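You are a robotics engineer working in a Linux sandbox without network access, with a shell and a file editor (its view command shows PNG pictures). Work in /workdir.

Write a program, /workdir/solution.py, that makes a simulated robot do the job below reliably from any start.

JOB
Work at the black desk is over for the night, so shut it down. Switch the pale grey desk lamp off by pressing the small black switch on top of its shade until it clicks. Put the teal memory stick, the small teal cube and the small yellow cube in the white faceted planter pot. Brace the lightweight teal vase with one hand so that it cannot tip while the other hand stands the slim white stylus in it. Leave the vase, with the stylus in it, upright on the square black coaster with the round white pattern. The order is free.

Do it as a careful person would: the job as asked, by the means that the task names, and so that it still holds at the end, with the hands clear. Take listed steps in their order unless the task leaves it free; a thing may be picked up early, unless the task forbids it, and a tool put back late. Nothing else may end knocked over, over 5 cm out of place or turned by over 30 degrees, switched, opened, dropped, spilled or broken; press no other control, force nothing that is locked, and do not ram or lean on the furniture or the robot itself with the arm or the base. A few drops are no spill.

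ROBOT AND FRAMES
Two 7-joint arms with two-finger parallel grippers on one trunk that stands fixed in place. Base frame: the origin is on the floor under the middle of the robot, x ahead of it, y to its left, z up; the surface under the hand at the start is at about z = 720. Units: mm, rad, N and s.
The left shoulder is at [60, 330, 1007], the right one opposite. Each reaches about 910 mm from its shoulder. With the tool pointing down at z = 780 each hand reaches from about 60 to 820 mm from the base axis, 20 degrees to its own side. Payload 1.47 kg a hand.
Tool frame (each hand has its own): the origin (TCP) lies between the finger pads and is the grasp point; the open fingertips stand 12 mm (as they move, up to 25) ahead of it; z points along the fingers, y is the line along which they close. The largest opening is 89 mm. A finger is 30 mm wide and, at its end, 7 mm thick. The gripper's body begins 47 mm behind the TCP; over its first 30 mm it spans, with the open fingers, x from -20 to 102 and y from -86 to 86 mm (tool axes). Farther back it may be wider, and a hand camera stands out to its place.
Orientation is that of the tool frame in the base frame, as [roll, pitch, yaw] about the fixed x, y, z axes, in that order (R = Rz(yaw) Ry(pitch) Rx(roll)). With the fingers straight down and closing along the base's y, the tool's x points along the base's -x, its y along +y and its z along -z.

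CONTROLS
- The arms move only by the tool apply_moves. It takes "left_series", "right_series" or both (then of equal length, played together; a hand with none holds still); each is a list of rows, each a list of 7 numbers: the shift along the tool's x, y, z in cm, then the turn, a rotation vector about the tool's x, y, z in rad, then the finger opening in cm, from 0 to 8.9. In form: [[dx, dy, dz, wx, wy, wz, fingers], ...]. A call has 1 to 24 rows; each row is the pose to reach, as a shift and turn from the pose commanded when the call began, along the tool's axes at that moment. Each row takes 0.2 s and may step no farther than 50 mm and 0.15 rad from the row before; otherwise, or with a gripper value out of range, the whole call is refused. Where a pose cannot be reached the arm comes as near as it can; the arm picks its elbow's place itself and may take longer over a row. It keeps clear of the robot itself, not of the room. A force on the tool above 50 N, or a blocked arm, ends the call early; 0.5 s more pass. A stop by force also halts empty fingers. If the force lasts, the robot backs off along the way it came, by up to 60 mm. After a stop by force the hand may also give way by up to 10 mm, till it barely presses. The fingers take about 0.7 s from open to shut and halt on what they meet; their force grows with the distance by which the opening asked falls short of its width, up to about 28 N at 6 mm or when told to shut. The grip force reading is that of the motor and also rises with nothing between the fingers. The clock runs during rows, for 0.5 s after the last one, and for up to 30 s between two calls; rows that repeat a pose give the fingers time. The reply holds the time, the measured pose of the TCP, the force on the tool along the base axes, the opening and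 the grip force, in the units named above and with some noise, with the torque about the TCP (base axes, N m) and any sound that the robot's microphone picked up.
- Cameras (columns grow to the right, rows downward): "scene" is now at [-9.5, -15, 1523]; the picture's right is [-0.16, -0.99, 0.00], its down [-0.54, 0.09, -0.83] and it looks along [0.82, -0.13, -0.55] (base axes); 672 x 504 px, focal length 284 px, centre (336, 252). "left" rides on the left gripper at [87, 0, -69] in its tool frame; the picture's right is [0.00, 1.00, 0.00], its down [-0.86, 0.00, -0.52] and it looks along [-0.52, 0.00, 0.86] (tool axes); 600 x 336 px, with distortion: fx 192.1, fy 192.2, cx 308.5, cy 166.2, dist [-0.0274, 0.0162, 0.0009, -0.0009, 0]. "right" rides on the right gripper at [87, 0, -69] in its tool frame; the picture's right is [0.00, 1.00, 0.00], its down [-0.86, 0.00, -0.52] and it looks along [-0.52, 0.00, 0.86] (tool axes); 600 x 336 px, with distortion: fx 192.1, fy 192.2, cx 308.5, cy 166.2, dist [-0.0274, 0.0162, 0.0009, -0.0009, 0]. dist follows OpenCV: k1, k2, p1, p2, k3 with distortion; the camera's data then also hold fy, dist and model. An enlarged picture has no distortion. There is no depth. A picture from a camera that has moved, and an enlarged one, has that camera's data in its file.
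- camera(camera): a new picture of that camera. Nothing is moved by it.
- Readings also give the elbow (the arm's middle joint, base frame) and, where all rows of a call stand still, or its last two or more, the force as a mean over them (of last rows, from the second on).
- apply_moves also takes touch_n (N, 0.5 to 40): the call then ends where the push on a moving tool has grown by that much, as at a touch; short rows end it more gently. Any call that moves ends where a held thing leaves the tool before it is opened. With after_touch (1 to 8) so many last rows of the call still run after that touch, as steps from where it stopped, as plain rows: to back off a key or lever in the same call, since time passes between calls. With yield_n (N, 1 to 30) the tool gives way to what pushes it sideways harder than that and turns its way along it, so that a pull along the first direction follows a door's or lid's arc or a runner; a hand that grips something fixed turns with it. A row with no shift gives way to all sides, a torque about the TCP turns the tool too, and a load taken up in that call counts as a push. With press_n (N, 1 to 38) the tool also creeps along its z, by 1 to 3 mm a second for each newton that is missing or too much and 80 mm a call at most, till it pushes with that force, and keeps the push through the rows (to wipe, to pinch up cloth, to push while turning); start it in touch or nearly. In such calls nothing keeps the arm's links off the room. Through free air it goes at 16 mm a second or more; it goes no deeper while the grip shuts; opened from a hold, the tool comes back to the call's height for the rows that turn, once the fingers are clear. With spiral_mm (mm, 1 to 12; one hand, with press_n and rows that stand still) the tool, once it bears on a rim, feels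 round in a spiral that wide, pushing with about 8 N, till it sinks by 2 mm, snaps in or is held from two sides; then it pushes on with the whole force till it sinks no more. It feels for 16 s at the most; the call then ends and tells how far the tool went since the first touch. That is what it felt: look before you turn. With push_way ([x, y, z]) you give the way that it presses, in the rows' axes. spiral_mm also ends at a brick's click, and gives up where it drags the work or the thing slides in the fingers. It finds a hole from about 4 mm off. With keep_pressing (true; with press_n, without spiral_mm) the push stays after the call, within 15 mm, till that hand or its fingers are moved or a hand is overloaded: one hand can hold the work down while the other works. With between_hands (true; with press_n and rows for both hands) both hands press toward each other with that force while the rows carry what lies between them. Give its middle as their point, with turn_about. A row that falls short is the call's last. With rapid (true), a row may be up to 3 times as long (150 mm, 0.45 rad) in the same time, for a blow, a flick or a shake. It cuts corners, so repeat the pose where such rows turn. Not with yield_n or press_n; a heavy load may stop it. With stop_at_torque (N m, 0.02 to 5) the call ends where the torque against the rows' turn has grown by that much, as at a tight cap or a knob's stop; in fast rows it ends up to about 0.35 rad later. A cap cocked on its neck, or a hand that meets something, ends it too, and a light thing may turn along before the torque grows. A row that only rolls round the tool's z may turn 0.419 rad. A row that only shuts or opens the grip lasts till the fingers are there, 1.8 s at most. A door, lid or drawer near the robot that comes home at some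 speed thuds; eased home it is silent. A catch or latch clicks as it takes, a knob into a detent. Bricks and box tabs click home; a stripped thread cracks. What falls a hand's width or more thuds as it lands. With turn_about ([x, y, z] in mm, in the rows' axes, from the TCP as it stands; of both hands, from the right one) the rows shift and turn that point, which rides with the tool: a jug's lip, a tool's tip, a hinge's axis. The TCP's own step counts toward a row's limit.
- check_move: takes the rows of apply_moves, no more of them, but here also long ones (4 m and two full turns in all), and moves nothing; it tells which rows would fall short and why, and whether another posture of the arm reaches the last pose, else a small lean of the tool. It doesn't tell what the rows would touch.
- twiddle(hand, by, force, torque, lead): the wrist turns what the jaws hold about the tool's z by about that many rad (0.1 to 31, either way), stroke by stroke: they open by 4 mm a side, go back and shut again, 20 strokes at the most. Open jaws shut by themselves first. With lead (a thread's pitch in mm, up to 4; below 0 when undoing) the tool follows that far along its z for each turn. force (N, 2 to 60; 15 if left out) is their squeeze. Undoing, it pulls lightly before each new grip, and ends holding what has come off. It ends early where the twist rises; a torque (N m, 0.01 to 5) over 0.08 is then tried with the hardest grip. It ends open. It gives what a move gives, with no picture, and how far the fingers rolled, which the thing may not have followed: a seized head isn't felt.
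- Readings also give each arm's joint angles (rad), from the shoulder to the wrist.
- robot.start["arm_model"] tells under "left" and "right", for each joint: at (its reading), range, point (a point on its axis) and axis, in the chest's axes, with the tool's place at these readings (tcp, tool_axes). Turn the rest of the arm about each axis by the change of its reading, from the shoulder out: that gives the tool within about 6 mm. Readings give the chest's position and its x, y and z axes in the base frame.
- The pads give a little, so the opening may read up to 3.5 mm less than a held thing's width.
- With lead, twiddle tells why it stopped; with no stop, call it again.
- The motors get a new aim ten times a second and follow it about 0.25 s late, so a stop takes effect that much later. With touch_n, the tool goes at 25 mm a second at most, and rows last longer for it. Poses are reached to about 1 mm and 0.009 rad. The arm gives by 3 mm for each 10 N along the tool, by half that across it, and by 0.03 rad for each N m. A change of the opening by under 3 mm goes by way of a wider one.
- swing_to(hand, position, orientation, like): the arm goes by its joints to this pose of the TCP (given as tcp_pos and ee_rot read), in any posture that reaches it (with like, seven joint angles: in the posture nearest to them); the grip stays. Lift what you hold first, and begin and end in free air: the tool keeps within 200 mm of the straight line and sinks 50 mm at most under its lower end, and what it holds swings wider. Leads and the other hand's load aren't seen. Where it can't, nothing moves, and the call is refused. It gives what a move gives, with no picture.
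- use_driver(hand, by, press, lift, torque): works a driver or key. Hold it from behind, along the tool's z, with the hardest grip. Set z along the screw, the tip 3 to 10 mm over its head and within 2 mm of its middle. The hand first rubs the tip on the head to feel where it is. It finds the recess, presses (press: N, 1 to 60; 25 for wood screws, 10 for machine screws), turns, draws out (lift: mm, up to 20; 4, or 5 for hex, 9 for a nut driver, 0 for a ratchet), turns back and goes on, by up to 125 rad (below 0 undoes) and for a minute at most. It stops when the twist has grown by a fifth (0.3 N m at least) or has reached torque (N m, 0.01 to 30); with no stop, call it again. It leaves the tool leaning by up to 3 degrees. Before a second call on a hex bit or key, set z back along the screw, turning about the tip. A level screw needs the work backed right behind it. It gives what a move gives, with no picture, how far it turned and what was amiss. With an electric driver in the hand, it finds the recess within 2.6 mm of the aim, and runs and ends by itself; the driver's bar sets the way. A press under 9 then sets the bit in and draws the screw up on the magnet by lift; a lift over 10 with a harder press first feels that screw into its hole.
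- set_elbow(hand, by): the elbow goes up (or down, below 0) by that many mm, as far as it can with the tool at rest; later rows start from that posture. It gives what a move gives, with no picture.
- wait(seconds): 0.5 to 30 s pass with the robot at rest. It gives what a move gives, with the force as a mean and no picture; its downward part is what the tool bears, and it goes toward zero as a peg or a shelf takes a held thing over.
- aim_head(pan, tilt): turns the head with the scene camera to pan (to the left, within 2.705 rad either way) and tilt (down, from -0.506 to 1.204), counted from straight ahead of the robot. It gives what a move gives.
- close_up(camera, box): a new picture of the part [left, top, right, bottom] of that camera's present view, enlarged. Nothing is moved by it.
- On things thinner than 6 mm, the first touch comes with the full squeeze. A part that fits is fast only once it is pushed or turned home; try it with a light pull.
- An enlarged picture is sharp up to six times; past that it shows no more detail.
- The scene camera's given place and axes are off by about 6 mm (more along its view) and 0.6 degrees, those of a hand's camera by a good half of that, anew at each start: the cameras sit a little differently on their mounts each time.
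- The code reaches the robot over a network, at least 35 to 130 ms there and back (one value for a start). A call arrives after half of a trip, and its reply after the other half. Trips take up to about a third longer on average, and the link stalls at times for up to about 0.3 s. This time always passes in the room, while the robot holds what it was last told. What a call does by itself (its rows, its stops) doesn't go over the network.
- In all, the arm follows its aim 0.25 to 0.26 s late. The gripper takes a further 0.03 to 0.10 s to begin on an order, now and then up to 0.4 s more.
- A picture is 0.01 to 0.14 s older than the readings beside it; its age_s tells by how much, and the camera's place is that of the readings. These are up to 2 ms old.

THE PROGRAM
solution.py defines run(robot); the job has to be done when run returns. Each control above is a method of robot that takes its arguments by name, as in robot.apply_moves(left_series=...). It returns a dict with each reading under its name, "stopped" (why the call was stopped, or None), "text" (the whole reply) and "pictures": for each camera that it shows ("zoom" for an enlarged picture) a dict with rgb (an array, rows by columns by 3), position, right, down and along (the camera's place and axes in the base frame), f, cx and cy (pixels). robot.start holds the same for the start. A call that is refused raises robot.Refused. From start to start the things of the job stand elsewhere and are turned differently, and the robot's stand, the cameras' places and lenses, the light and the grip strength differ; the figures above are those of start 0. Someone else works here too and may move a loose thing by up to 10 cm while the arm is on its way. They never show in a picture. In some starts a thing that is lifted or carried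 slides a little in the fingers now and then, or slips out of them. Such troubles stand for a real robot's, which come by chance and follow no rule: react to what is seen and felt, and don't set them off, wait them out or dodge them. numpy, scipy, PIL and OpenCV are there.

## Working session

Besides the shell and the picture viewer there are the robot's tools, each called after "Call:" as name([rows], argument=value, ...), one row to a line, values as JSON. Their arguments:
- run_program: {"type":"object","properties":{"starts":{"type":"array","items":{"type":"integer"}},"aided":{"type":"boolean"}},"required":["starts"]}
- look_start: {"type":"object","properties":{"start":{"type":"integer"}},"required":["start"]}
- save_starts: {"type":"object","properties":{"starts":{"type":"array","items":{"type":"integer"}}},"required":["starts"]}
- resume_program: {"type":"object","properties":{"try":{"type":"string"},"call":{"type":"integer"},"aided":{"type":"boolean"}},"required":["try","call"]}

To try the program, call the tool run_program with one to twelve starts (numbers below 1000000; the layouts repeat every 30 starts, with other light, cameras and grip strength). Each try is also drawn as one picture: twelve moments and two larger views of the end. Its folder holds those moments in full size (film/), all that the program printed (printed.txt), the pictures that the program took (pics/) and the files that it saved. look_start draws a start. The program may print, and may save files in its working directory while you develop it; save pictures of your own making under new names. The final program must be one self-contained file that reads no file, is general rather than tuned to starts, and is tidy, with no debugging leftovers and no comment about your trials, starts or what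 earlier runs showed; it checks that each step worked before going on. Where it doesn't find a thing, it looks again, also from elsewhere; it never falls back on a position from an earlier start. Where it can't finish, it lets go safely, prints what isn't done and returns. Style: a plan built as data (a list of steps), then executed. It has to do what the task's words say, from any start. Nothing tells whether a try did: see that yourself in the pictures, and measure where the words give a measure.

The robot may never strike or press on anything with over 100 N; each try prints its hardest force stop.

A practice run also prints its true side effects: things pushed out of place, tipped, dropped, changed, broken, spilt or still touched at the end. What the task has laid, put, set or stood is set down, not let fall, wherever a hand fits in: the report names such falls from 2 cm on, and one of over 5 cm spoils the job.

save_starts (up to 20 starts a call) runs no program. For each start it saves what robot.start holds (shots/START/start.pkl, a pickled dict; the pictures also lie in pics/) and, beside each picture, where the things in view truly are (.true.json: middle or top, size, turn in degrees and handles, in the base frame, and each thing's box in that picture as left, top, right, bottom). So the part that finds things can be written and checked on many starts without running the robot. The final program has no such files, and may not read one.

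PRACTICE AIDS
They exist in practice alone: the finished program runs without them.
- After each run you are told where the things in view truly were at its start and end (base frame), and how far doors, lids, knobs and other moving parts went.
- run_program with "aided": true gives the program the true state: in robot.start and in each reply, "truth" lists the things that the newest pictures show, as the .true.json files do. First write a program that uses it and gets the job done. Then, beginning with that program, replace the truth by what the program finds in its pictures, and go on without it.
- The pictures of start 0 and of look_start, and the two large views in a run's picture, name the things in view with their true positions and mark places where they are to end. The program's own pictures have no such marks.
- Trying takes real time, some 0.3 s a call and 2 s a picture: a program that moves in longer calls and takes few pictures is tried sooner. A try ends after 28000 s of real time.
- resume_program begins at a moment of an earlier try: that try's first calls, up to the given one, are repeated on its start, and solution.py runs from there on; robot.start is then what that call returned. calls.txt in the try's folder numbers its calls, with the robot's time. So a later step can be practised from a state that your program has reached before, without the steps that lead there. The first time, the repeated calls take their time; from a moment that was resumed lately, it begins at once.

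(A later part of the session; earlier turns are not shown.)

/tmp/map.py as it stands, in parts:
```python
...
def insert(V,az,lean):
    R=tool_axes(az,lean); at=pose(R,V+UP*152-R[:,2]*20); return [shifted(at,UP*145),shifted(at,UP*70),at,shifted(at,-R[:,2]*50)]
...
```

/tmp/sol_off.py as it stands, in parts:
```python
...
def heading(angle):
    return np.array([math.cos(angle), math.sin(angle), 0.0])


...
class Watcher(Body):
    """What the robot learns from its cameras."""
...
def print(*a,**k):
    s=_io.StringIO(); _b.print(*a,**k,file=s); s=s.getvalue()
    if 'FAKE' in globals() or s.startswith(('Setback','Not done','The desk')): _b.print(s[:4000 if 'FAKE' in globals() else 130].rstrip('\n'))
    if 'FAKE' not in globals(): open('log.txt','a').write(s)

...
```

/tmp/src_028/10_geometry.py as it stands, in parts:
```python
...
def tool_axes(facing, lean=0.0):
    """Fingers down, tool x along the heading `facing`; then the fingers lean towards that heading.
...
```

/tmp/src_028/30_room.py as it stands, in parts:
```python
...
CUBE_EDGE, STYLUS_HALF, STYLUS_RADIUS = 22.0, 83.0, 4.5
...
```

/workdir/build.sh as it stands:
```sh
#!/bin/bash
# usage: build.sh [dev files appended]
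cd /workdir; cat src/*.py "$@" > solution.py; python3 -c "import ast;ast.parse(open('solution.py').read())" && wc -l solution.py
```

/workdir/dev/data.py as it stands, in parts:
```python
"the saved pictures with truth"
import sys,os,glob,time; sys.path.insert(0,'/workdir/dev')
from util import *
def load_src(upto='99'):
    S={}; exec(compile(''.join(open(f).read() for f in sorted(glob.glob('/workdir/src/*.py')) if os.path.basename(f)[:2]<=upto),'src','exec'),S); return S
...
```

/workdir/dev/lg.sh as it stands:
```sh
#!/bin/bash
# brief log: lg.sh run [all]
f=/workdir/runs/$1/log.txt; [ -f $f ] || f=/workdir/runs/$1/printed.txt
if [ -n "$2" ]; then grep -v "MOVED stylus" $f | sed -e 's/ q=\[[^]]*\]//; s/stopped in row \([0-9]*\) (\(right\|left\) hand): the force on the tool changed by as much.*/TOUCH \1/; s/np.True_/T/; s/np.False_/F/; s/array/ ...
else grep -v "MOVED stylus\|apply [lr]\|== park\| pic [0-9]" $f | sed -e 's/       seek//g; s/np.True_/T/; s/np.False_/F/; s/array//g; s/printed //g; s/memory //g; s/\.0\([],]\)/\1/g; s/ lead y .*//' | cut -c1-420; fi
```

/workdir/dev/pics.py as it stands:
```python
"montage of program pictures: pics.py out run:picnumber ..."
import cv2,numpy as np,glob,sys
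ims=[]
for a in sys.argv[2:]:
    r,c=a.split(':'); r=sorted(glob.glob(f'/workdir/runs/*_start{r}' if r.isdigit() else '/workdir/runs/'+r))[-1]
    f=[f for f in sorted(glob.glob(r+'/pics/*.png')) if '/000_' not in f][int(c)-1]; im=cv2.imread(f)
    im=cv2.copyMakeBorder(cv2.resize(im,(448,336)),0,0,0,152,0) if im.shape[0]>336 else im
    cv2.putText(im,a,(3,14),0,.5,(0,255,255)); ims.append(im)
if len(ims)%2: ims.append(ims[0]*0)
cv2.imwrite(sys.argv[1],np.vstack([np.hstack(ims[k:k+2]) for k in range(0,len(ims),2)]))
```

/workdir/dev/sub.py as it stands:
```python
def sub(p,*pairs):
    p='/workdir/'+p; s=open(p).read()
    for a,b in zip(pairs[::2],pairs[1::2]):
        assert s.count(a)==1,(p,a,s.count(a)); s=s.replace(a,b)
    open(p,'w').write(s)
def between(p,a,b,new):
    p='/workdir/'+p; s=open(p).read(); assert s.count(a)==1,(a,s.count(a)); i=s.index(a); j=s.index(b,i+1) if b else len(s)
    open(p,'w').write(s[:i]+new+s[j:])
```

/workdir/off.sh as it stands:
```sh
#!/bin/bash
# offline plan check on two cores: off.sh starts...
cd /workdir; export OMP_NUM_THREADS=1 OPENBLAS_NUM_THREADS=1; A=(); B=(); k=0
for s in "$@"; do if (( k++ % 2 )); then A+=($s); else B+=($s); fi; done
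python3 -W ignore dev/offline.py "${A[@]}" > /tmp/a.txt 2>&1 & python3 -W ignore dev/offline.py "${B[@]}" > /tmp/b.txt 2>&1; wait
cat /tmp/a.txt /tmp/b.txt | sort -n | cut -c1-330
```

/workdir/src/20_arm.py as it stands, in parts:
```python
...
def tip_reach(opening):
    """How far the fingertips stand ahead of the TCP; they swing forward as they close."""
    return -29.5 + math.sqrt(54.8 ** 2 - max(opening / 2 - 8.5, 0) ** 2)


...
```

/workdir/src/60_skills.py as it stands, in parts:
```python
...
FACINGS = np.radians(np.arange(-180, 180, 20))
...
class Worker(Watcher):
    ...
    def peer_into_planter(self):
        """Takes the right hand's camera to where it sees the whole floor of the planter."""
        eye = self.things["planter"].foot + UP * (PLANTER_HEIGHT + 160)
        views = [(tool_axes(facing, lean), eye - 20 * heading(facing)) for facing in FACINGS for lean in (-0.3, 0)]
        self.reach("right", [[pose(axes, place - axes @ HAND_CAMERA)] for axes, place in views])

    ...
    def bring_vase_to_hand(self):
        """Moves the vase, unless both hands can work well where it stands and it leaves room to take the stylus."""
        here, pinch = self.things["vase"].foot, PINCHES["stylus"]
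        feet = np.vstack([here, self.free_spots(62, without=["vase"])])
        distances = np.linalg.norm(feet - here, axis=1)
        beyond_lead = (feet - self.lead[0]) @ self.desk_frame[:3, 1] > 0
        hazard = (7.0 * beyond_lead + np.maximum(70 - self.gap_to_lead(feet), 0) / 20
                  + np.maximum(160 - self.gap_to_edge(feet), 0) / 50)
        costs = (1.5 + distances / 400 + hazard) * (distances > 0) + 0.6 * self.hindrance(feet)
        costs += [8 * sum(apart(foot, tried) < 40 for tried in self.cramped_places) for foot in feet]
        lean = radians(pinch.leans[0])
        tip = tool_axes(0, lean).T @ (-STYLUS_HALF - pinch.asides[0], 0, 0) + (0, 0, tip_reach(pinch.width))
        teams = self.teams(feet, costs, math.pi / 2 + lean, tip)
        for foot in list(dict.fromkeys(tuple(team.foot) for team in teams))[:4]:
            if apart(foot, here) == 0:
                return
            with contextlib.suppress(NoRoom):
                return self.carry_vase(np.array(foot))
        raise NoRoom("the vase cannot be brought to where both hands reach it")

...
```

```bash
cd /workdir && for r in runs/029_*; do echo -n "$r "; grep -h "lamp_glow" $r/log.txt | sed 's/.*lamp_glow//' | tr '\n' ' '; grep -c click $r/log.txt; done; grep -h "posture off" runs/029_*/log.txt | sort | uniq -c | sort -k5 -n | tail -8; dev/lg.sh 029_start215 all 200 | grep -v "^       seek" | grep -B12 -A14 Setback; ./build.sh dev/p_log.py dev/p_truth.py && cp solution.py /tmp/sol_off.py; (SOL=/tmp/sol_off.py ./off.sh $(seq 30 59) > /tmp/off_all.txt 2>&1 &)
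```

```text
runs/029_start203  1.025  0.789 1
runs/029_start205  0.944  0.763 1
runs/029_start206  0.975  0.755 1
runs/029_start207  0.964  0.752 1
runs/029_start208  0.979  0.777 1
runs/029_start209  1.027  0.788 1
runs/029_start215  0.845  0.705 1
runs/029_start217  0.777  0.683 1
runs/029_start218  0.875  0.709 1
runs/029_start222  0.977  0.767 1
runs/029_start225  0.811  0.645 1
runs/029_start226  0.824  0.665 1
      1        posture off by 0.12
      1        posture off by 0.13
      1        posture off by 0.15
      1        posture off by 0.22
      1        posture off by 0.33
      1        posture off by 2.29
  [78] t=187.9 (0+6s) apply r3 [456.3, -281.6, 805.5] F=[-0.3, -0.7, -1.5] w=82.9  
  [79] t=189.2 (0+4s) apply r3 [452.3, -235.2, 805.1] F=[-0.5, 0.0, -0.9] w=82.9  
  [80] t=190.3 (0+4s) apply r3 [447.3, -171.6, 806.1] F=[0.5, 0.8, -1.3] w=82.9  
  [81] t=191.7 (0+7s) apply r4 [440.4, -105.0, 805.5] F=[-0.1, 0.5, -0.5] w=82.9  
  [82] t=194.8 (0+11s) apply r13 [440.4, -106.7, 786.6] F=[1.1, -0.1, 0.8] w=82.9 TOUCH 12
  [83] t=195.8 (0+3s) apply r1 [440.4, -106.8, 786.5] F=[-0.15, 0.34, 0.26] w=88.7  
  [84] t=198.4 (0+5s) apply r10 [408.0, -50.5, 835.5] F=[0.2, 0.0, -0.6] w=88.7  
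== pick stylus  
  [85] t=199.6 (0+2s) apply r1 [409.1, -50.7, 835.8] F=[0.11, 0.14, 0.15] w=26.7  
  [86] t=207.4 (4+14s) apply r20 [364.7, 72.5, 997.4] F=[-0.3, -0.4, 0.5] w=26.7  
  [87] t=211.3 (0+10s) apply r16 [576.2, -210.7, 820.6] F=[0.2, 0.3, 0.6] w=26.7  
  [88] camera right pic 24
Setback: the stylus is not to be seen where it was.
== recover
  [89] t=213.7 (3+5s) apply r1 [575.9, -210.9, 820.5] F=[0.02, 0.04, 0.05] w=34.4  
  [90] t=214.9 (0+3s) apply r3 [583.6, -210.8, 862.9] F=[-0.2, -0.2, -0.6] w=34.4  
== park left
== park right
  [91] t=220.9 (1+12s) apply r22 [331.0, -329.2, 1050.5] F=[0.1, -0.1, -0.1] w=34.4  
  [92] close_up scene pic 25
== stand_stylus
== pick stylus  
  [93] t=230.5 (13+13s) apply r1 [331.4, -329.3, 1050.4] F=[0.24, 0.06, -0.23] w=26.4  
  [94] t=237.0 (5+13s) apply r20 [577.2, -212.8, 821.9] F=[-0.5, 0.2, 0.2] w=26.4  
  [95] camera right pic 26
  [96] t=240.8 (6+7s) apply r4 [565.0, -212.3, 764.3] F=[0.3, 0.2, -0.4] w=26.4  
  [97] t=243.2 (0+6s) apply r8 [563.4, -212.9, 747.9] F=[0.2, 0.7, 0.4] w=26.4 TOUCH 8
2158 solution.py
```

View /workdir/runs/029_start207/film.png

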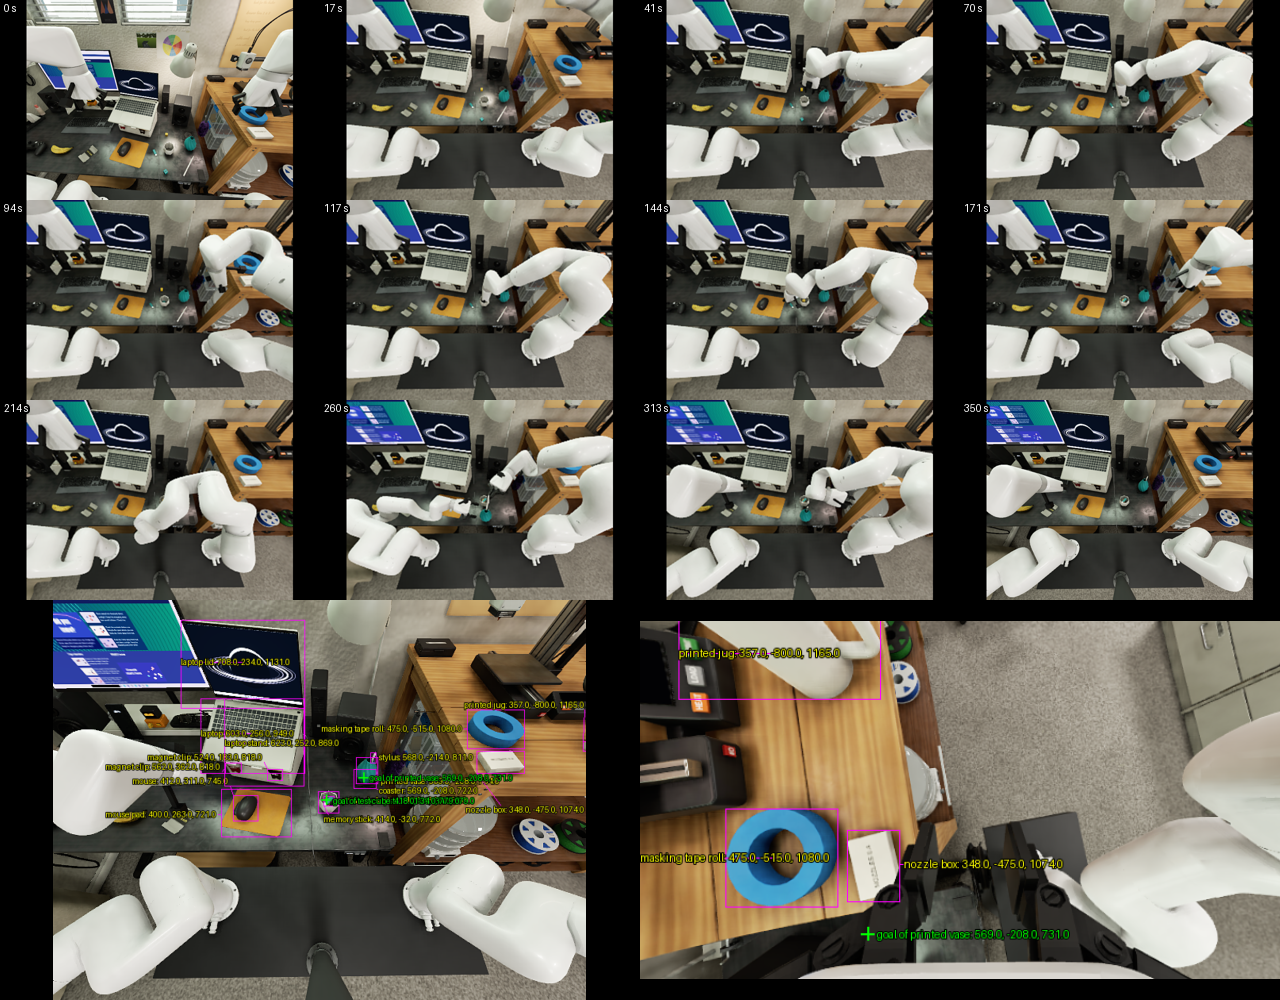

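```bash
cd /workdir && grep -B5 -A6 "posture off by 2.29" runs/029_*/log.txt | cut -c1-260; grep -B2 -A3 "posture off by 0.33" runs/029_*/log.txt | cut -c1-260;  grep -h "glance stylus" runs/029_start215/log.txt | cut -c1-200; python3 dev/pics.py /tmp/m.png 215:24 215:26
```

```text
runs/029_start222/log.txt-  [19] camera right pic 8
runs/029_start222/log.txt-    >> lamp_glow 0.767
runs/029_start222/log.txt-== park left
runs/029_start222/log.txt-== park right
runs/029_start222/log.txt-  [20] t=33.2 (2+12s) apply r17 [330.3, -330.2, 1228.6] F=[-1.1, -0.5, 0.5] w=40.0 q=[2.1, 0.7, -2.7, 1.7, 0.3, 2.0, -0.1]  
runs/029_start222/log.txt:       posture off by 2.29
runs/029_start222/log.txt-  [21] close_up scene pic 9
runs/029_start222/log.txt-       seek vase 0.98       seek planter 0.95       seek coaster 0.98       seek stylus 0.94       seek yellow cube 0.79       seek teal cube 0.96       seek memory stick 0.96    >> survey vase [499.0, -164.0] 0; planter [561.0, -3.0]
runs/029_start222/log.txt-  [22] t=44.1 (11+19s) apply r11 [450.0, -66.2, 932.6] F=[0.6, 1.4, -0.8] w=40.0 q=[2.0, 0.6, -1.6, 2.1, 0.7, 1.2, -0.3]  
runs/029_start222/log.txt-  [23] camera right pic 10
runs/029_start222/log.txt-       seek vase 0.96       seek planter 0.68       seek coaster 0.21       seek stylus 0.83       seek yellow cube 0.80       seek teal cube 0.85       seek memory stick 0.96       seek vase 0.98       seek planter 0.95       seek co
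runs/029_start222/log.txt-    >> align_head [-8.  -6.5  9.6]
runs/029_start203/log.txt-== park right
runs/029_start203/log.txt-  [20] t=31.9 (2+8s) apply r17 [325.6, -331.7, 1230.4] F=[-0.3, -0.1, 1.2] w=39.9 q=[0.5, -0.6, -0.3, 1.8, -0.1, 1.9, -0.8]  
runs/029_start203/log.txt:       posture off by 0.33
runs/029_start203/log.txt-  [21] close_up scene pic 9
runs/029_start203/log.txt-       seek vase 0.98       seek planter 0.95       seek coaster 0.88       seek stylus 0.99       seek yellow cube 0.86       seek teal cube 0.96       seek memory stick 0.97    >> survey vase [461.0, -237.0] 0; planter [492.0, 13.0]
runs/029_start203/log.txt-  [22] t=42.7 (23+16s) apply r11 [405.9, -64.4, 928.5] F=[0.0, 0.5, -0.2] w=39.9 q=[0.7, -0.1, -0.0, 2.2, -0.0, 1.0, -0.7]  
       seek vase 0.27       seek planter 0.77       seek stylus 0.58    >> glance stylus NOT SEEN lead y [2.0, 8.0, 9.0, 7.0, 7.0, 5.0, 0.0]
       seek vase 0.24       seek planter 0.79       seek stylus 0.59    >> glance stylus [502.0, -213.0] -0 lead y [2.0, 5.0, 9.0, 7.0, 7.0, 5.0, 0.0]
```

View /tmp/m.png

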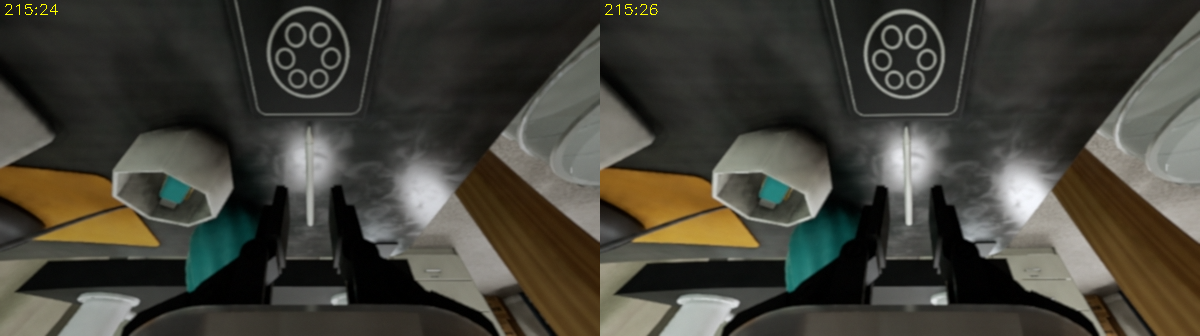

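```bash
cd /workdir && sed -n 10,32p runs/029_start222/log.txt | cut -c1-200; grep -h "posture off" runs/0{19,26,29}_*/log.txt | awk '{print $4}' | sort -n | tail -12 | tr '\n' ' '; cat runs/0{19,26,29}_*/log.txt | grep -c "apply"; sed -n 19,22p runs/029_start222/calls.txt | cut -c1-1500
```

```text
  [6] t=4.4 (0+2s) apply r1 [327.0, -329.9, 1229.4] F=[0.2, -0.2, -0.06] w=40.0 q=[1.1, -0.7, -0.5, 1.7, -0.3, 2.0, -2.6]  
  [7] t=10.9 (1+11s) apply r24 [586.6, -149.8, 1421.5] F=[0.0, -0.5, 0.1] w=40.0 q=[0.7, -0.1, -0.1, 1.3, -0.8, 1.1, 0.3]  
  [8] t=12.6 (0+4s) apply r5 [637.0, -126.5, 1443.1] F=[-0.9, -0.8, 0.2] w=40.0 q=[0.6, -0.0, -0.1, 1.4, -1.0, 0.7, 1.0]  
  [9] camera right pic 5
    >> sight_switch 1
  [10] t=15.4 (2+4s) apply r5 [674.1, -172.3, 1438.3] F=[-0.4, 1.4, -0.7] w=40.0 q=[0.6, -0.0, -0.3, 1.5, 0.4, 0.3, -0.4]  
  [11] camera right pic 6
    >> sight_switch 1
    >> align_desk (array([ 750.6, -149.2, 1422.7]), array([ 281. , -298.3,    0. ]), array([0., 0., 0.]), [])
  [12] t=16.4 (0+2s) apply r1 [674.3, -172.2, 1437.8] F=[-0.23, -0.29, 0.07] w=40.0 q=[0.6, -0.0, -0.3, 1.5, 0.4, 0.3, -0.4]  
  [13] t=19.7 (2+6s) apply r6 [716.7, -135.5, 1464.1] F=[0.4, 0.5, -0.3] w=40.0 q=[0.6, 0.3, -0.3, 1.3, 0.6, -0.5, -0.4]  
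  [14] camera right pic 7
    >> lamp_glow 0.977
  [15] t=21.1 (0+3s) apply r3 [724.7, -133.6, 1439.6] F=[0.3, 1.4, -0.7] w=40.0 q=[0.5, 0.3, -0.1, 1.4, 0.6, -0.5, -0.4]  
  [16] t=24.4 (0+11s) apply r18 [727.1, -131.9, 1433.9] F=[-0.6, -0.3, 1.4] w=40.0 q=[0.5, 0.3, -0.1, 1.4, 0.6, -0.5, -0.4] stopped in row 13 (right hand): the force on the tool changed by as much as 
  [17] t=25.8 (0+9s) apply r4 [724.1, -133.8, 1442.4] F=[0.3, 0.4, -0.2] w=40.0 q=[0.6, 0.3, -0.2, 1.4, 0.6, -0.5, -0.4]  
  [18] t=27.0 (0+4s) apply r3 [716.0, -137.2, 1461.8] F=[-0.6, -0.6, -0.1] w=40.0 q=[0.6, 0.3, -0.2, 1.3, 0.6, -0.5, -0.5]  
  [19] camera right pic 8
    >> lamp_glow 0.767
== park left
== park right
  [20] t=33.2 (2+12s) apply r17 [330.3, -330.2, 1228.6] F=[-1.1, -0.5, 0.5] w=40.0 q=[2.1, 0.7, -2.7, 1.7, 0.3, 2.0, -0.1]  
       posture off by 2.29
0.19 0.20 0.21 0.21 0.22 0.22 0.24 0.27 0.30 0.33 0.45 2.29 3923
19 27.1 s camera
20 33.2 s apply_moves
21 33.3 s close_up
22 44.1 s apply_moves
```

```bash
cd /workdir && grep -H Setback runs/*/printed.txt | sed 's/runs\///; s/\/printed.txt:Setback//' | cut -c1-170 | awk '$1>="008"'; sleep 400; cat /tmp/a.txt /tmp/b.txt | sort -n | cut -c1-400
```

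```text
008_start0/printed.txt:    raise Setback(f"the {self.held[hand].name} slipped out of the {hand} hand")
008_start0/printed.txt:<run_path>.Setback: the vase slipped out of the right hand
010_start31: the right hand did not arrive: stopped in row 8 (right hand): the held thing left the tool; the commanded pose is now the measured one.
010_start31: the right fingers missed the memory stick.
010_start31: the right fingers missed the memory stick.
010_start31: the right fingers missed the stylus.
010_start31: the right hand did not arrive: stopped in row 8 (left hand): the arm was blocked (hand on something outside); the commanded pose is now the measured one.
010_start31: the fingers came down on something beside the stylus.
010_start31: the right fingers missed the memory stick.
010_start31: the right fingers missed the memory stick.
010_start31: the right fingers missed the memory stick.
010_start31: the right fingers missed the stylus.
010_start31: the right fingers missed the stylus.
010_start31: the right fingers missed the stylus.
010_start31: the right fingers missed the memory stick.
010_start31: the right fingers missed the memory stick.
010_start31: the right fingers missed the memory stick.
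010_start31: the right fingers missed the stylus.
010_start31: the right fingers missed the stylus.
010_start31: the right fingers missed the stylus.
010_start47: the right hand did not arrive: None.
010_start59: the right hand did not arrive: stopped in row 4 (right hand): the held thing left the tool; the commanded pose is now the measured one.
012_start31: the right hand has no room to take the stylus.
012_start31: the stylus is not where it was.
012_start31: not to be found: stylus.
012_start31: the stylus is not where it was.
012_start31: the right hand has no room to take the stylus.
012_start31: the stylus is not where it was.
012_start4: the right hand has no room to take the yellow cube.
012_start4: the right hand has no room to take the stylus.
012_start4: the stylus is not where it was.
012_start4: the stylus is not where it was.
013_start62: the stylus is not where it was.
013_start62: the stylus is not where it was.
013_start62: the stylus is not where it was.
013_start63: the stylus is not where it was.
013_start63: the stylus is not where it was.
013_start63: the stylus is not where it was.
013_start63: the vase does not stand on the middle of the coaster.
013_start63: the vase does not stand on the middle of the coaster.
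013_start63: the vase does not stand on the middle of the coaster.
013_start63: the vase does not stand on the middle of the coaster.
013_start63: the vase does not stand on the middle of the coaster.
013_start63: the vase does not stand on the middle of the coaster.
013_start63: the vase does not stand on the middle of the coaster.
013_start63: the vase does not stand on the middle of the coaster.
013_start63: the vase does not stand on the middle of the coaster.
013_start64: the right hand has no room to take the yellow cube.
013_start65: the stylus is not where it was.
013_start68: the stylus is not where it was.
013_start68: the stylus is not where it was.
013_start68: the stylus is not where it was.
013_start68: the stylus is not where it was.
013_start68: the stylus is not where it was.
013_start68: the stylus is not where it was.
013_start68: the stylus is not where it was.
013_start68: the stylus is not where it was.
013_start68: the stylus is not where it was.
013_start74: the right hand did not arrive: stopped in row 3 (right hand): the held thing left the tool; the commanded pose is now the measured one.
013_start77: the memory stick is not where it was.
013_start77: the memory stick is not where it was.
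013_start77: the memory stick is not where it was.
013_start77: the vase slides in the fingers.
013_start77: the stylus is not to be seen in the vase.
013_start86: the yellow cube is not where it was.
013_start86: the yellow cube is not where it was.
014_start101: the right hand did not arrive: stopped in row 3 (right hand): the held thing left the tool; the commanded pose is now the
014_start101: the right fingers missed the stylus.
014_start109: the stylus is not to be seen in the vase.
014_start99: the right hand did not arrive: stopped in row 4 (right hand): the held thing left the tool; the commanded pose is now the
017_start124: the vase is not to be seen where it was.
017_start124: not to be found: vase.
017_start124: not to be found: vase.
017_start124: not to be found: vase.
017_start124: not to be found: vase.
017_start124: not to be found: vase.
017_start124: not to be found: vase.
017_start124: not to be found: vase.
017_start124: not to be found: vase.
017_start124: not to be found: vase.
017_start124: not to be found: vase.
017_start124: not to be found: vase.
017_start124: not to be found: vase.
017_start124: not to be found: vase.
017_start124: not to be found: vase.
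017_start124: not to be found: vase.
017_start124: not to be found: vase.
017_start124: not to be found: vase.
017_start125: the stylus is not to be seen where it was.
017_start125: the stylus slipped out of the right hand.
017_start137: the memory stick is not to be seen where it was.
019_start152: the stylus is not to be seen in the vase.
019_start154: the vase slides in the fingers.
019_start158: the stylus is not to be seen in the vase.
019_start160: the right hand did not arrive: stopped in row 5 (right hand): the held thing left the tool; the commanded pose is now the
019_start167: the memory stick is not to be seen where it was.
019_start170: the right hand did not arrive: None.
019_start172: the right hand did not arrive: stopped in row 4 (right hand): the held thing left the tool; the commanded pose is now the
026_start185: the stylus is not to be seen where it was.
026_start185: not to be found: stylus.
026_start187: apply_moves was refused: row 1 steps farther than a row can; nothing moved.
026_start194: the stylus is not to be seen in the vase.
026_start195: the stylus is not to be seen in the vase.
026_start196: the right fingers missed the stylus.
026_start196: the right hand did not arrive: stopped in row 8 (right hand): the held thing left the tool; the commanded pose is now the
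026_start196: not to be found: stylus.
026_start196: not to be found: stylus.
026_start196: not to be found: stylus.
026_start196: not to be found: stylus.
026_start196: not to be found: stylus.
026_start196: not to be found: stylus.
026_start196: not to be found: stylus.
026_start201: the vase slides in the fingers.
026_start201: the vase slides in the fingers.
029_start215: the stylus is not to be seen where it was.
029_start225: the yellow cube is not to be seen in the planter.
029_start225: the yellow cube is not to be seen in the planter.
029_start225: the yellow cube is not to be seen where it was.
029_start225: the hands cannot both get to the vase.
029_start225: not to be found: yellow cube.
029_start225: not to be found: yellow cube.
029_start225: not to be found: yellow cube.
029_start225: not to be found: yellow cube.
029_start225: not to be found: yellow cube.
029_start225: not to be found: yellow cube.
029_start226: the yellow cube is not to be seen in the planter.
30 ok sim 187 cpu 37 calls 121 swings 0 {'drag': 32, 'gap': 22, 'lead': -4, 'strain': 0, 'tall': 33, 'arm': 66, 'C': 33, 'S': 0} short 0 ['[545. -75. 720.]'] ['Setback: the right hand was stopped on its way: the held thing left the tool.']
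31 ok sim 225 cpu 54 calls 147 swings 0 {'drag': 0, 'gap': 6, 'lead': 4, 'strain': 0, 'tall': 25, 'arm': 45, 'C': 17, 'S': 24} short 0 ['', '[ 355. -165.  720.]'] ['move memory stick [410.   7.] [459.  38.]', 'move vase [ 405. -209.] [ 492. -244.]']
32 ok sim 170 cpu 43 calls 113 swings 1 {'drag': 0, 'gap': 17, 'lead': 8, 'strain': 0, 'tall': 43, 'arm': 43, 'C': 0, 'S': 178} short 0 [] []
33 ok sim 224 cpu 69 calls 144 swings 1 {'drag': 0, 'gap': 15, 'lead': 12, 'strain': 0, 'tall': 46, 'arm': 56, 'C': 4, 'S': 8} short 0 ['[ 440. -145.  720.]'] ['move vase [ 497. -325.] [ 448. -350.]', 'move vase [ 440. -145.] [ 483. -102.]', 'slip stylus [ 482. -125.] [ 516. -165.]', 'Setback: the right hand was stopped on its way: the held thing left the tool.']
34 ok sim 211 cpu 58 calls 136 swings 1 {'drag': 21, 'gap': 4, 'lead': -14, 'strain': 0, 'tall': 37, 'arm': 19, 'C': 46, 'S': 46} short 0 ['[ 475. -185.  720.]'] ['Setback: the right hand has no room to take the yellow cube.', 'move teal cube [599.  47.] [514.  26.]', 'move stylus [412. -65.] [459. -61.]']
35 ok sim 224 cpu 68 calls 146 swings 1 {'drag': 26, 'gap': 10, 'lead': -8, 'strain': 0, 'tall': 18, 'arm': 47, 'C': 31, 'S': 10} short 0 ['[ 440. -110.  720.]'] ['move teal cube [ 313. -211.] [ 380. -211.]', 'move memory stick [358. -89.] [410. -56.]', 'slip memory stick [ 583. -122.] [ 638. -125.]', 'Setback: the right hand was stopped on its way: the held thing left the tool.']
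36 ok sim 200 cpu 51 calls 124 swings 0 {'drag': 0, 'gap': 19, 'lead': 2, 'strain': 1, 'tall': 34, 'arm': 89, 'C': 0, 'S': 3} short 0 ['[440. -10. 720.]'] ['move vase [ 510. -228.] [ 577. -218.]', 'move vase [440. -10.] [497.  29.]']
37 ok sim 200 cpu 58 calls 127 swings 3 {'drag': 0, 'gap': 13, 'lead': 4, 'strain': 0, 'tall': 35, 'arm': 14, 'C': 63, 'S': 156} short 0 [''] ['move memory stick [348. -22.] [341.  25.]']
38 ok sim 184 cpu 59 calls 115 swings 0 {'drag': 0, 'gap': 10, 'lead': 35, 'strain': 0, 'tall': 34, 'arm': 42, 'C': 0, 'S': 243} short 0 [] ['move stylus [302. -14.] [375.  27.]']
39 ok sim 210 cpu 68 calls 131 swings 0 {'drag': 0, 'gap': 14, 'lead': 17, 'strain': 0, 'tall': 33, 'arm': 99, 'C': 16, 'S': 83} short 0 ['[320. -95. 720.]'] ['move vase [320. -95.] [318. -42.]']
40 ok sim 246 cpu 91 calls 160 swings 0 {'drag': 0, 'gap': -5, 'lead': 23, 'strain': 0, 'tall': 31, 'arm': 15, 'C': 60, 'S': 90} short 0 ['[ 475. -235.  720.]', '', '[ 440. -165.  720.]'] ['move stylus [ 394. -105.] [362. -64.]', 'Setback: the hands cannot both get to the vase.', 'move vase [ 475. -235.] [ 414. -197.]']
41 ok sim 208 cpu 66 calls 129 swings 0 {'drag': 0, 'gap': 8, 'lead': 5, 'strain': 1, 'tall': 30, 'arm': 99, 'C': 5, 'S': 10} short 0 ['[ 440. -145.  720.]'] []
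42 ok sim 207 cpu 56 calls 136 swings 0 {'drag': 0, 'gap': 23, 'lead': 8, 'strain': 0, 'tall': 12, 'arm': 99, 'C': 0, 'S': 15} short 0 ['[440. -45. 720.]'] ['move vase [ 496. -170.] [495. -97.]', 'move vase [495. -97.] [ 529. -148.]']
43 ok sim 203 cpu 51 calls 126 swings 0 {'drag': 0, 'gap': 6, 'lead': 1, 'strain': 0, 'tall': 37, 'arm': 55, 'C': 27, 'S': 7} short 0 ['[390. -10. 720.]'] ['move memory stick [409.  57.] [379.  13.]']
44 ok sim 200 cpu 75 calls 136 swings 1 {'drag': 0, 'gap': 13, 'lead': 5, 'strain': 1, 'tall': 23, 'arm': 64, 'C': 12, 'S': 9} short 0 ['[ 440. -345.  720.]'] ['move memory stick [ 405. -336.] [ 465. -311.]', 'move vase [ 471. -443.] [ 543. -504.]']
```

```bash
cd /workdir && grep -B6 -A3 TIGHT /tmp/off40.txt | cut -c1-200 | head -60; python3 - <<'EOF'
import json,glob,math
for f in sorted(glob.glob('/workdir/runs/0[12][969]_*/state.jsonl')):
    if f.split('/')[3][:3] not in('019','026','029'): continue
    prev=None
    for l in open(f):
        n=json.loads(l)
        if prev and n['what'][0] in('glance','survey') and n['pic']>11:
            for k,v in n['things'].items():
                if k in prev['things'] and math.dist(v[:2],prev['things'][k][:2])>22 and not (k=='vase' and (prev['what'][-1]=='coaster' or prev['what'][1:]==['right','vase'])): print(f.split('/')[3],n['what'],n['pic'],k,[round(x) for x in prev['things'][k][:2]],[round(x) for x in v[:2]])
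        prev=n
EOF
```

```text
  [91] t=138.9 (0+0s) apply r1 [471.7, -216.5, 1015.0] F=[-0.3, 0.0, -0.2] w=8 q=[0.8, 0.4, 0.1, 1.9, -1.1, 2.1, 2.5]  
  [92] t=140.4 (5+0s) apply r5 [522.0, -55.6, 1064.5] F=[-0.3, 0.0, -0.2] w=8 q=[0.9, 0.6, 0.2, 1.5, -1.4, 2.0, 2.2]  
move vase [ 475. -235.] [ 414. -197.]
  [93] t=143.9 (0+0s) apply r15 [345.6, -190.1, 788.3] F=[-0.3, 0.0, -0.2] w=8 q=[0.3, -0.1, 0.2, 2.8, 0.0, 0.5, 1.8]  
      MOVED printed vase [474.99999999999926, -234.9999999999999, 773.9999999999993] -> [413.8555361304024, -197.4033582479229, 773.9999999999993]
  [94] t=144.8 (0+0s) apply r2 [345.6, -190.1, 768.3] F=[-0.3, 0.0, -0.2] w=8 q=[0.3, -0.0, 0.2, 2.8, 0.0, 0.4, 1.8]  
   TIGHT right -5 [ 346. -190.  740.] bench 110
  [95] t=147.7 (0+0s) apply r12 [345.6, -190.1, 740.3] F=[-0.3, 0.0, -0.2] w=8 q=[0.3, 0.1, 0.1, 2.8, -0.0, 0.3, 1.9]  
   TIGHT right -5 [ 346. -190.  740.] bench 110
  [96] t=148.4 (0+0s) apply r1 [345.6, -190.1, 740.3] F=[-0.3, 0.0, -0.2] w=20.0 q=[0.3, 0.1, 0.1, 2.8, -0.0, 0.3, 1.9]  
  [97] t=149.7 (0+0s) apply r4 [345.6, -190.1, 800.3] F=[-0.3, 0.0, -0.2] w=20.0 q=[0.3, -0.2, 0.2, 2.8, 0.1, 0.5, 1.8]  
== park left
019_start151 ['glance', 'right', 'memory stick'] 20 memory stick [411, 5] [284, -134]
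019_start167 ['glance', 'right', 'memory stick'] 22 memory stick [442, -77] [546, -49]
019_start170 ['glance', 'right', 'memory stick'] 21 memory stick [246, -15] [288, 46]
026_start185 ['survey'] 25 vase [440, -107] [478, -183]
026_start187 ['survey'] 24 stylus [451, 33] [440, -14]
029_start225 ['survey'] 38 stylus [347, -193] [369, -127]
```

```bash
cd /workdir && while pgrep -f dev/offline.py >/dev/null; do sleep 5; done; cat /tmp/a.txt /tmp/b.txt | sort -n | tail -15 | cut -c1-400
```

```text
45 ok sim 239 cpu 88 calls 159 swings 1 {'drag': 0, 'gap': -5, 'lead': 13, 'strain': 0, 'tall': 21, 'arm': 18, 'C': 50, 'S': 45} short 0 ['[ 440. -200.  720.]', '', '[ 475. -235.  720.]'] ['Setback: the hands cannot both get to the vase.', 'move stylus [ 370. -130.] [ 414. -112.]']
46 ok sim 221 cpu 78 calls 138 swings 6 {'drag': 0, 'gap': 2, 'lead': 5, 'strain': 0, 'tall': 37, 'arm': 9, 'C': 0, 'S': 5} short 0 ['[ 440. -130.  720.]'] ['move stylus [ 416. -295.] [ 457. -274.]']
47 ok sim 207 cpu 63 calls 131 swings 3 {'drag': 13, 'gap': 6, 'lead': -11, 'strain': 0, 'tall': 28, 'arm': 13, 'C': 3, 'S': 51} short 0 [''] ['move teal cube [622. -17.] [590.  24.]']
48 ok sim 213 cpu 63 calls 136 swings 2 {'drag': 19, 'gap': 13, 'lead': -4, 'strain': 0, 'tall': 28, 'arm': 25, 'C': 11, 'S': 214} short 0 ['[ 285. -200.  720.]'] ['move vase [ 510. -278.] [ 448. -290.]']
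49 ok sim 224 cpu 63 calls 140 swings 0 {'drag': 10, 'gap': 11, 'lead': -10, 'strain': 0, 'tall': 25, 'arm': 16, 'C': 11, 'S': 98} short 0 ['[ 475. -220.  720.]'] ['slip teal cube [475. -49.] [515. -94.]', 'Setback: the right hand was stopped on its way: the held thing left the tool.']
50 ok sim 229 cpu 64 calls 148 swings 0 {'drag': 0, 'gap': 20, 'lead': 28, 'strain': 1, 'tall': 35, 'arm': 46, 'C': 16, 'S': 103} short 0 ['', '[ 320. -235.  720.]'] ['move memory stick [247. -15.] [277.  21.]', 'move stylus [ 315. -156.] [ 364. -143.]']
51 ok sim 194 cpu 55 calls 125 swings 0 {'drag': 13, 'gap': 20, 'lead': -11, 'strain': 0, 'tall': 33, 'arm': 37, 'C': 0, 'S': 50} short 0 ['[ 405. -110.  720.]'] ['move vase [ 466. -278.] [ 504. -315.]']
52 ok sim 246 cpu 75 calls 158 swings 0 {'drag': 4, 'gap': 18, 'lead': 2, 'strain': 0, 'tall': 30, 'arm': 44, 'C': 17, 'S': 108} short 0 ['[ 390. -370.  720.]', '[ 320. -335.  720.]'] ['move vase [ 406. -316.] [ 468. -286.]', 'slip stylus [ 325. -166.] [ 346. -192.]', 'Setback: the right hand did not arrive: the held thing left the tool.']
53 ok sim 245 cpu 69 calls 153 swings 0 {'drag': 27, 'gap': 10, 'lead': -12, 'strain': 0, 'tall': 22, 'arm': 44, 'C': 24, 'S': 78} short 0 ['[320. -10. 720.]'] ['slip teal cube [467.  16.] [419.  43.]', 'Setback: the right hand was stopped on its way: the held thing left the tool.', 'move memory stick [360.  87.] [410.  99.]', 'move vase [ 465. -234.] [ 377. -204.]']
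54 ok sim 198 cpu 52 calls 127 swings 0 {'drag': 0, 'gap': 14, 'lead': 17, 'strain': 0, 'tall': 42, 'arm': 77, 'C': 0, 'S': 37} short 0 ['[405. -60. 720.]'] ['move coaster [ 640. -160.] [ 638. -208.]', 'move stylus [ 323. -101.] [ 317. -182.]']
55 ok sim 262 cpu 68 calls 159 swings 0 {'drag': 0, 'gap': 15, 'lead': 7, 'strain': 0, 'tall': 38, 'arm': 99, 'C': 21, 'S': 65} short 0 ['[ 587. -207.  724.]', '[390. -60. 720.]'] ['Setback: the right hand was stopped on its way: the held thing left the tool.', 'move vase [390. -60.] [414.  17.]']
56 ok sim 190 cpu 68 calls 129 swings 1 {'drag': 0, 'gap': 9, 'lead': 2, 'strain': 0, 'tall': 13, 'arm': 99, 'C': 166, 'S': 50} short 0 ['[ 355. -110.  720.]'] ['move vase [ 460. -300.] [ 409. -283.]']
57 ok sim 319 cpu 102 calls 207 swings 3 {'drag': 0, 'gap': -4, 'lead': 11, 'strain': 0, 'tall': 20, 'arm': 74, 'C': 20, 'S': 226} short 0 ['[320. -80. 720.]', '[ 569. -208.  724.]', '[ 425. -150.  720.]', '', '[ 285. -115.  720.]'] ['move memory stick [397.  71.] [314.  82.]', 'Setback: the right hand was stopped on its way: the held thing left the tool.', 'move vase [ 425. -150.] [ 386. -134.]',
58 ok sim 223 cpu 64 calls 141 swings 0 {'drag': 34, 'gap': 13, 'lead': -5, 'strain': 0, 'tall': 29, 'arm': 99, 'C': 60, 'S': 68} short 0 ['', '[495. -25. 720.]'] ['move planter [ 460. -151.] [ 405. -141.]', 'move memory stick [394. -37.] [432.  45.]']
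59 ok sim 239 cpu 76 calls 158 swings 1 {'drag': 0, 'gap': -18, 'lead': 10, 'strain': 0, 'tall': 18, 'arm': 46, 'C': 62, 'S': 73} short 0 ['[ 392. -442.  720.]', '[ 392. -343.  720.]'] ['move memory stick [ 495. -168.] [ 535. -145.]', 'slip stylus [ 521. -441.] [ 517. -473.]', 'Setback: the right hand was stopped on its way: the held thing left the tool.', 'move vase [ 392. -442.] [ 425. -417.]']
```

```bash
cd /workdir && for s in 40 45 57; do echo "#### $s"; grep -B14 "cannot both" /tmp/off$s.txt | cut -c1-170; done; grep Setback /tmp/off57.txt
```

```text
#### 40
move stylus [ 394. -105.] [362. -64.]
  [80] t=122.2 (2+0s) apply r24 [380.7, -10.6, 819.4] F=[-0.3, 0.0, -0.2] w=27.0 q=[0.6, 0.3, 0.3, 2.1, -0.4, 1.0, -0.6]  
      MOVED stylus [394.0, -105.0, 724.0] -> [361.5350611115906, -63.52226906737535, 724.0]
  [81] camera right pic 15
  [82] t=127.5 (2+0s) apply r24 [356.9, -124.3, 841.8] F=[-0.3, 0.0, -0.2] w=27.0 q=[0.4, -0.1, 0.2, 2.6, 0.0, 0.7, 1.9]  
  [83] t=128.2 (0+0s) apply r1 [370.0, -123.9, 820.3] F=[-0.3, 0.0, -0.2] w=27.0 q=[0.4, -0.1, 0.2, 2.6, 0.0, 0.6, 2.0]  
  [84] camera right pic 16
  [85] t=129.5 (0+0s) apply r4 [370.0, -123.9, 761.3] F=[-0.3, 0.0, -0.2] w=27.0 q=[0.4, 0.1, 0.2, 2.6, -0.1, 0.4, 2.1]  
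  [86] t=131.6 (0+0s) apply r8 [370.0, -123.9, 743.3] F=[-0.3, 0.0, -0.2] w=27.0 q=[0.4, 0.2, 0.2, 2.6, -0.1, 0.4, 2.1]  
  [87] t=132.3 (0+0s) apply r1 [370.0, -123.9, 743.3] F=[-0.3, 0.0, -0.2] w=8 q=[0.4, 0.2, 0.2, 2.6, -0.1, 0.4, 2.1]  
  [88] t=135.6 (0+0s) apply r14 [361.4, -114.9, 875.9] F=[-0.3, 0.0, -0.2] w=8 q=[0.7, 0.2, 0.2, 2.1, -0.6, 1.5, 2.7]  
  [89] t=137.5 (5+0s) apply r7 [471.7, -216.5, 1012.0] F=[-0.3, 0.0, -0.2] w=8 q=[0.8, 0.4, 0.1, 1.9, -1.1, 2.1, 2.5]  
== brace_vase 
  [90] t=138.2 (0+0s) apply l1 [327.5, 330.6, 1229.4] F=[0.1, 0.8, 0.4] w=40.0 q=[1.5, -0.9, -0.6, 1.7, -0.5, 2.2, -2.3]  
Setback: the hands cannot both get to the vase.
#### 45
  [73] t=105.3 (0+0s) apply r2 [436.2, -295.4, 805.2] F=[0.3, -0.1, 0.0] w=83 q=[1.0, 0.5, -0.4, 2.3, -0.9, 1.2, 2.7]  
  [74] t=106.4 (0+0s) apply r3 [434.2, -250.7, 805.2] F=[0.3, -0.1, 0.0] w=83 q=[1.0, 0.5, -0.4, 2.2, -0.8, 1.3, 2.7]  
  [75] t=107.5 (0+0s) apply r3 [439.5, -197.3, 805.2] F=[0.3, -0.1, 0.0] w=83 q=[1.1, 0.6, -0.3, 2.0, -0.7, 1.4, 2.6]  
  [76] t=110.4 (0+0s) apply r12 [439.5, -197.3, 781.2] F=[0.3, -0.1, 0.0] w=83 q=[1.1, 0.7, -0.3, 2.0, -0.7, 1.4, 2.6]  
  [77] t=111.1 (0+0s) apply r1 [439.5, -197.3, 781.2] F=[0.3, -0.1, 0.0] w=89.0 q=[1.1, 0.7, -0.3, 2.0, -0.7, 1.4, 2.6]  
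  [78] t=113.6 (0+0s) apply r10 [428.4, -134.3, 831.7] F=[0.3, -0.1, 0.0] w=89.0 q=[1.1, 0.6, -0.3, 1.9, -0.6, 1.6, 2.6]  
== pick stylus  
  [79] t=114.3 (0+0s) apply r1 [428.4, -134.3, 831.7] F=[0.3, -0.1, 0.0] w=27.0 q=[1.1, 0.6, -0.3, 1.9, -0.6, 1.6, 2.6]  
  [80] t=117.0 (2+0s) apply r11 [318.9, -238.6, 820.3] F=[0.3, -0.1, 0.0] w=27.0 q=[0.8, -0.5, -0.6, 2.9, -0.4, 0.7, 2.8]  
  [81] camera right pic 15
  [82] t=118.3 (0+0s) apply r4 [318.9, -238.6, 761.3] F=[0.3, -0.1, 0.0] w=27.0 q=[0.9, -0.2, -0.7, 2.9, -0.3, 0.4, 2.7]  
  [83] t=120.4 (0+0s) apply r8 [318.9, -238.6, 743.3] F=[0.3, -0.1, 0.0] w=27.0 q=[1.0, -0.1, -0.7, 2.9, -0.2, 0.3, 2.6]  
  [84] t=121.1 (0+0s) apply r1 [318.9, -238.6, 743.3] F=[0.3, -0.1, 0.0] w=8 q=[1.0, -0.1, -0.7, 2.9, -0.2, 0.3, 2.6]  
  [85] t=122.4 (0+0s) apply r4 [318.9, -238.6, 780.3] F=[0.3, -0.1, 0.0] w=8 q=[0.9, -0.3, -0.7, 2.9, -0.4, 0.5, 2.7]  
Setback: the hands cannot both get to the vase.
#### 57
  [122] t=186.2 (0+0s) apply r13 [423.1, -148.4, 781.8] F=[0.2, 0.3, 0.8] w=83 q=[0.6, 0.3, 0.3, 2.4, -1.4, 1.1, 2.7]  
  [123] t=186.9 (0+0s) apply r1 [423.1, -148.4, 781.8] F=[0.2, 0.3, 0.8] w=89.0 q=[0.6, 0.3, 0.3, 2.4, -1.4, 1.1, 2.7]  
move vase [ 425. -150.] [ 386. -134.]
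  [124] t=189.4 (0+0s) apply r10 [379.8, -112.0, 844.9] F=[0.2, 0.3, 0.8] w=89.0 q=[0.7, 0.1, 0.4, 2.5, -1.1, 1.2, 2.6]  
      MOVED printed vase [425.00000000000034, -150.0000000000003, 766.0000000000009] -> [386.1923313157838, -134.22381942223288, 766.0000000000009]
== pick stylus  
  [125] t=190.1 (0+0s) apply r1 [379.8, -112.0, 844.9] F=[0.2, 0.3, 0.8] w=27.0 q=[0.7, 0.1, 0.4, 2.5, -1.1, 1.2, 2.6]  
  [126] t=195.4 (2+0s) apply r24 [254.9, -88.9, 826.8] F=[0.2, 0.3, 0.8] w=27.0 q=[0.3, -0.1, 0.9, 2.6, 2.6, -0.4, 1.5]  
  [127] t=196.3 (0+0s) apply r2 [238.4, -90.2, 821.2] F=[0.2, 0.3, 0.8] w=27.0 q=[0.3, 0.1, 0.9, 2.5, 2.7, -0.6, 1.5]  
  [128] camera right pic 19
  [129] t=197.6 (0+0s) apply r4 [250.6, -88.6, 763.5] F=[0.2, 0.3, 0.8] w=27.0 q=[0.5, 0.3, 0.7, 2.5, 2.2, -0.5, 1.9]  
  [130] t=199.7 (0+0s) apply r8 [253.9, -88.2, 745.9] F=[0.2, 0.3, 0.8] w=27.0 q=[0.6, 0.3, 0.6, 2.5, 2.1, -0.4, 2.1]  
  [131] t=200.4 (0+0s) apply r1 [253.9, -88.2, 745.9] F=[0.2, 0.3, 0.8] w=8 q=[0.6, 0.3, 0.6, 2.5, 2.1, -0.4, 2.1]  
  [132] t=201.7 (0+0s) apply r4 [253.9, -88.2, 782.9] F=[0.2, 0.3, 0.8] w=8 q=[0.4, 0.2, 0.8, 2.5, 2.4, -0.5, 1.8]  
Setback: the hands cannot both get to the vase.
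Setback: the right hand was stopped on its way: the held thing left the tool.
Setback: the hands cannot both get to the vase.
```

```bash
cd /workdir && cat > /tmp/e.py <<'EOF'
import sys; sys.path.insert(0,'/workdir/dev')
from sub import *
P='src/60_skills.py'
sub(P,'''        lean = radians(pinch.leans[0])
        tip = tool_axes(0, lean).T @ (-STYLUS_HALF - pinch.asides[0], 0, 0) + (0, 0, tip_reach(pinch.width))
        teams = self.teams(feet, costs, math.pi / 2 + lean, tip)
''','''        # A stylus that sits square in the fingers brings the hands closest together.
        teams = self.teams(feet, costs, math.pi / 2, (-STYLUS_HALF - pinch.asides[0], 0, tip_reach(pinch.width)))
''')
EOF
python3 /tmp/e.py; python3 - <<'EOF'
import sys; sys.path.insert(0,'/workdir/dev')
from data import *
S=load_src('10'); print(S['tool_axes'](0,0).T@(-144,0,0)+(0,0,25))
EOF
```

```text
[-144.    0.   25.]
```

```bash
cd /workdir && grep -n -A14 "^def tool_axes" src/10_geometry.py; python3 - <<'EOF'
import sys; sys.path.insert(0,'/workdir/dev')
from data import *
S=load_src('20'); 
for lean in (-0.3,0,0.3):
    A=S['tool_axes'](0,lean); print(lean,A.round(2).tolist(),'camera looks',(A@(-.52,0,.86)).round(2),'camera at',(A@S['HAND_CAMERA']).round())
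EOF
```

```text
83:def tool_axes(facing, lean=0.0):
84-    """Fingers down, tool x along the heading `facing`; then the fingers lean towards that heading.
85-
86-    A positive lean lifts the hand camera, a negative one puts it underneath."""
87-    x = heading(facing) * math.cos(lean) + UP * math.sin(lean)
88-    z = heading(facing) * math.sin(lean) - UP * math.cos(lean)
89-    return np.column_stack([x, np.cross(z, x), z])
90-
91-
92-def grasp(point, facing, lean, ahead=0.0):
93-    """The tool pose that has the point so far ahead of its TCP."""
94-    axes = tool_axes(facing, lean)
95-    return pose(axes, point - ahead * axes[:, 2])
96-
97-
-0.3 [[0.96, 0.0, -0.3], [0.0, -1.0, -0.0], [-0.3, 0.0, -0.96]] camera looks [-0.75  0.   -0.67] camera at [104.   0.  40.]
0 [[1.0, 0.0, 0.0], [0.0, -1.0, 0.0], [0.0, 0.0, -1.0]] camera looks [-0.52  0.   -0.86] camera at [87.  0. 69.]
0.3 [[0.96, 0.0, 0.3], [0.0, -1.0, 0.0], [0.3, 0.0, -0.96]] camera looks [-0.24  0.   -0.98] camera at [63.  0. 92.]
```

```bash
cd /workdir && cat > /tmp/e.py <<'EOF'
import sys; sys.path.insert(0,'/workdir/dev')
from sub import *
sub('src/60_skills.py','eye - 20 * heading(facing)) for facing in FACINGS for lean in (-0.3, 0)]','eye + 20 * heading(facing)) for facing in FACINGS for lean in (0, 0.3)]')
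EOF
python3 /tmp/e.py; cat >> dev/p_truth.py <<'EOF'
_seen_in0=Watcher.seen_in_planter
def _seen_in2(self,name):
    self._k=getattr(self,'_k',0)+1
    return _seen_in0(self,name) and self._k!=2
Watcher.seen_in_planter=_seen_in2
EOF
./build.sh dev/p_log.py dev/p_truth.py && cp solution.py /tmp/sol_off.py; (SOL=/tmp/sol_off.py ./off.sh $(seq 0 29) > /tmp/off_all.txt 2>&1 &) ; sleep 575
```

```text
2162 solution.py
```

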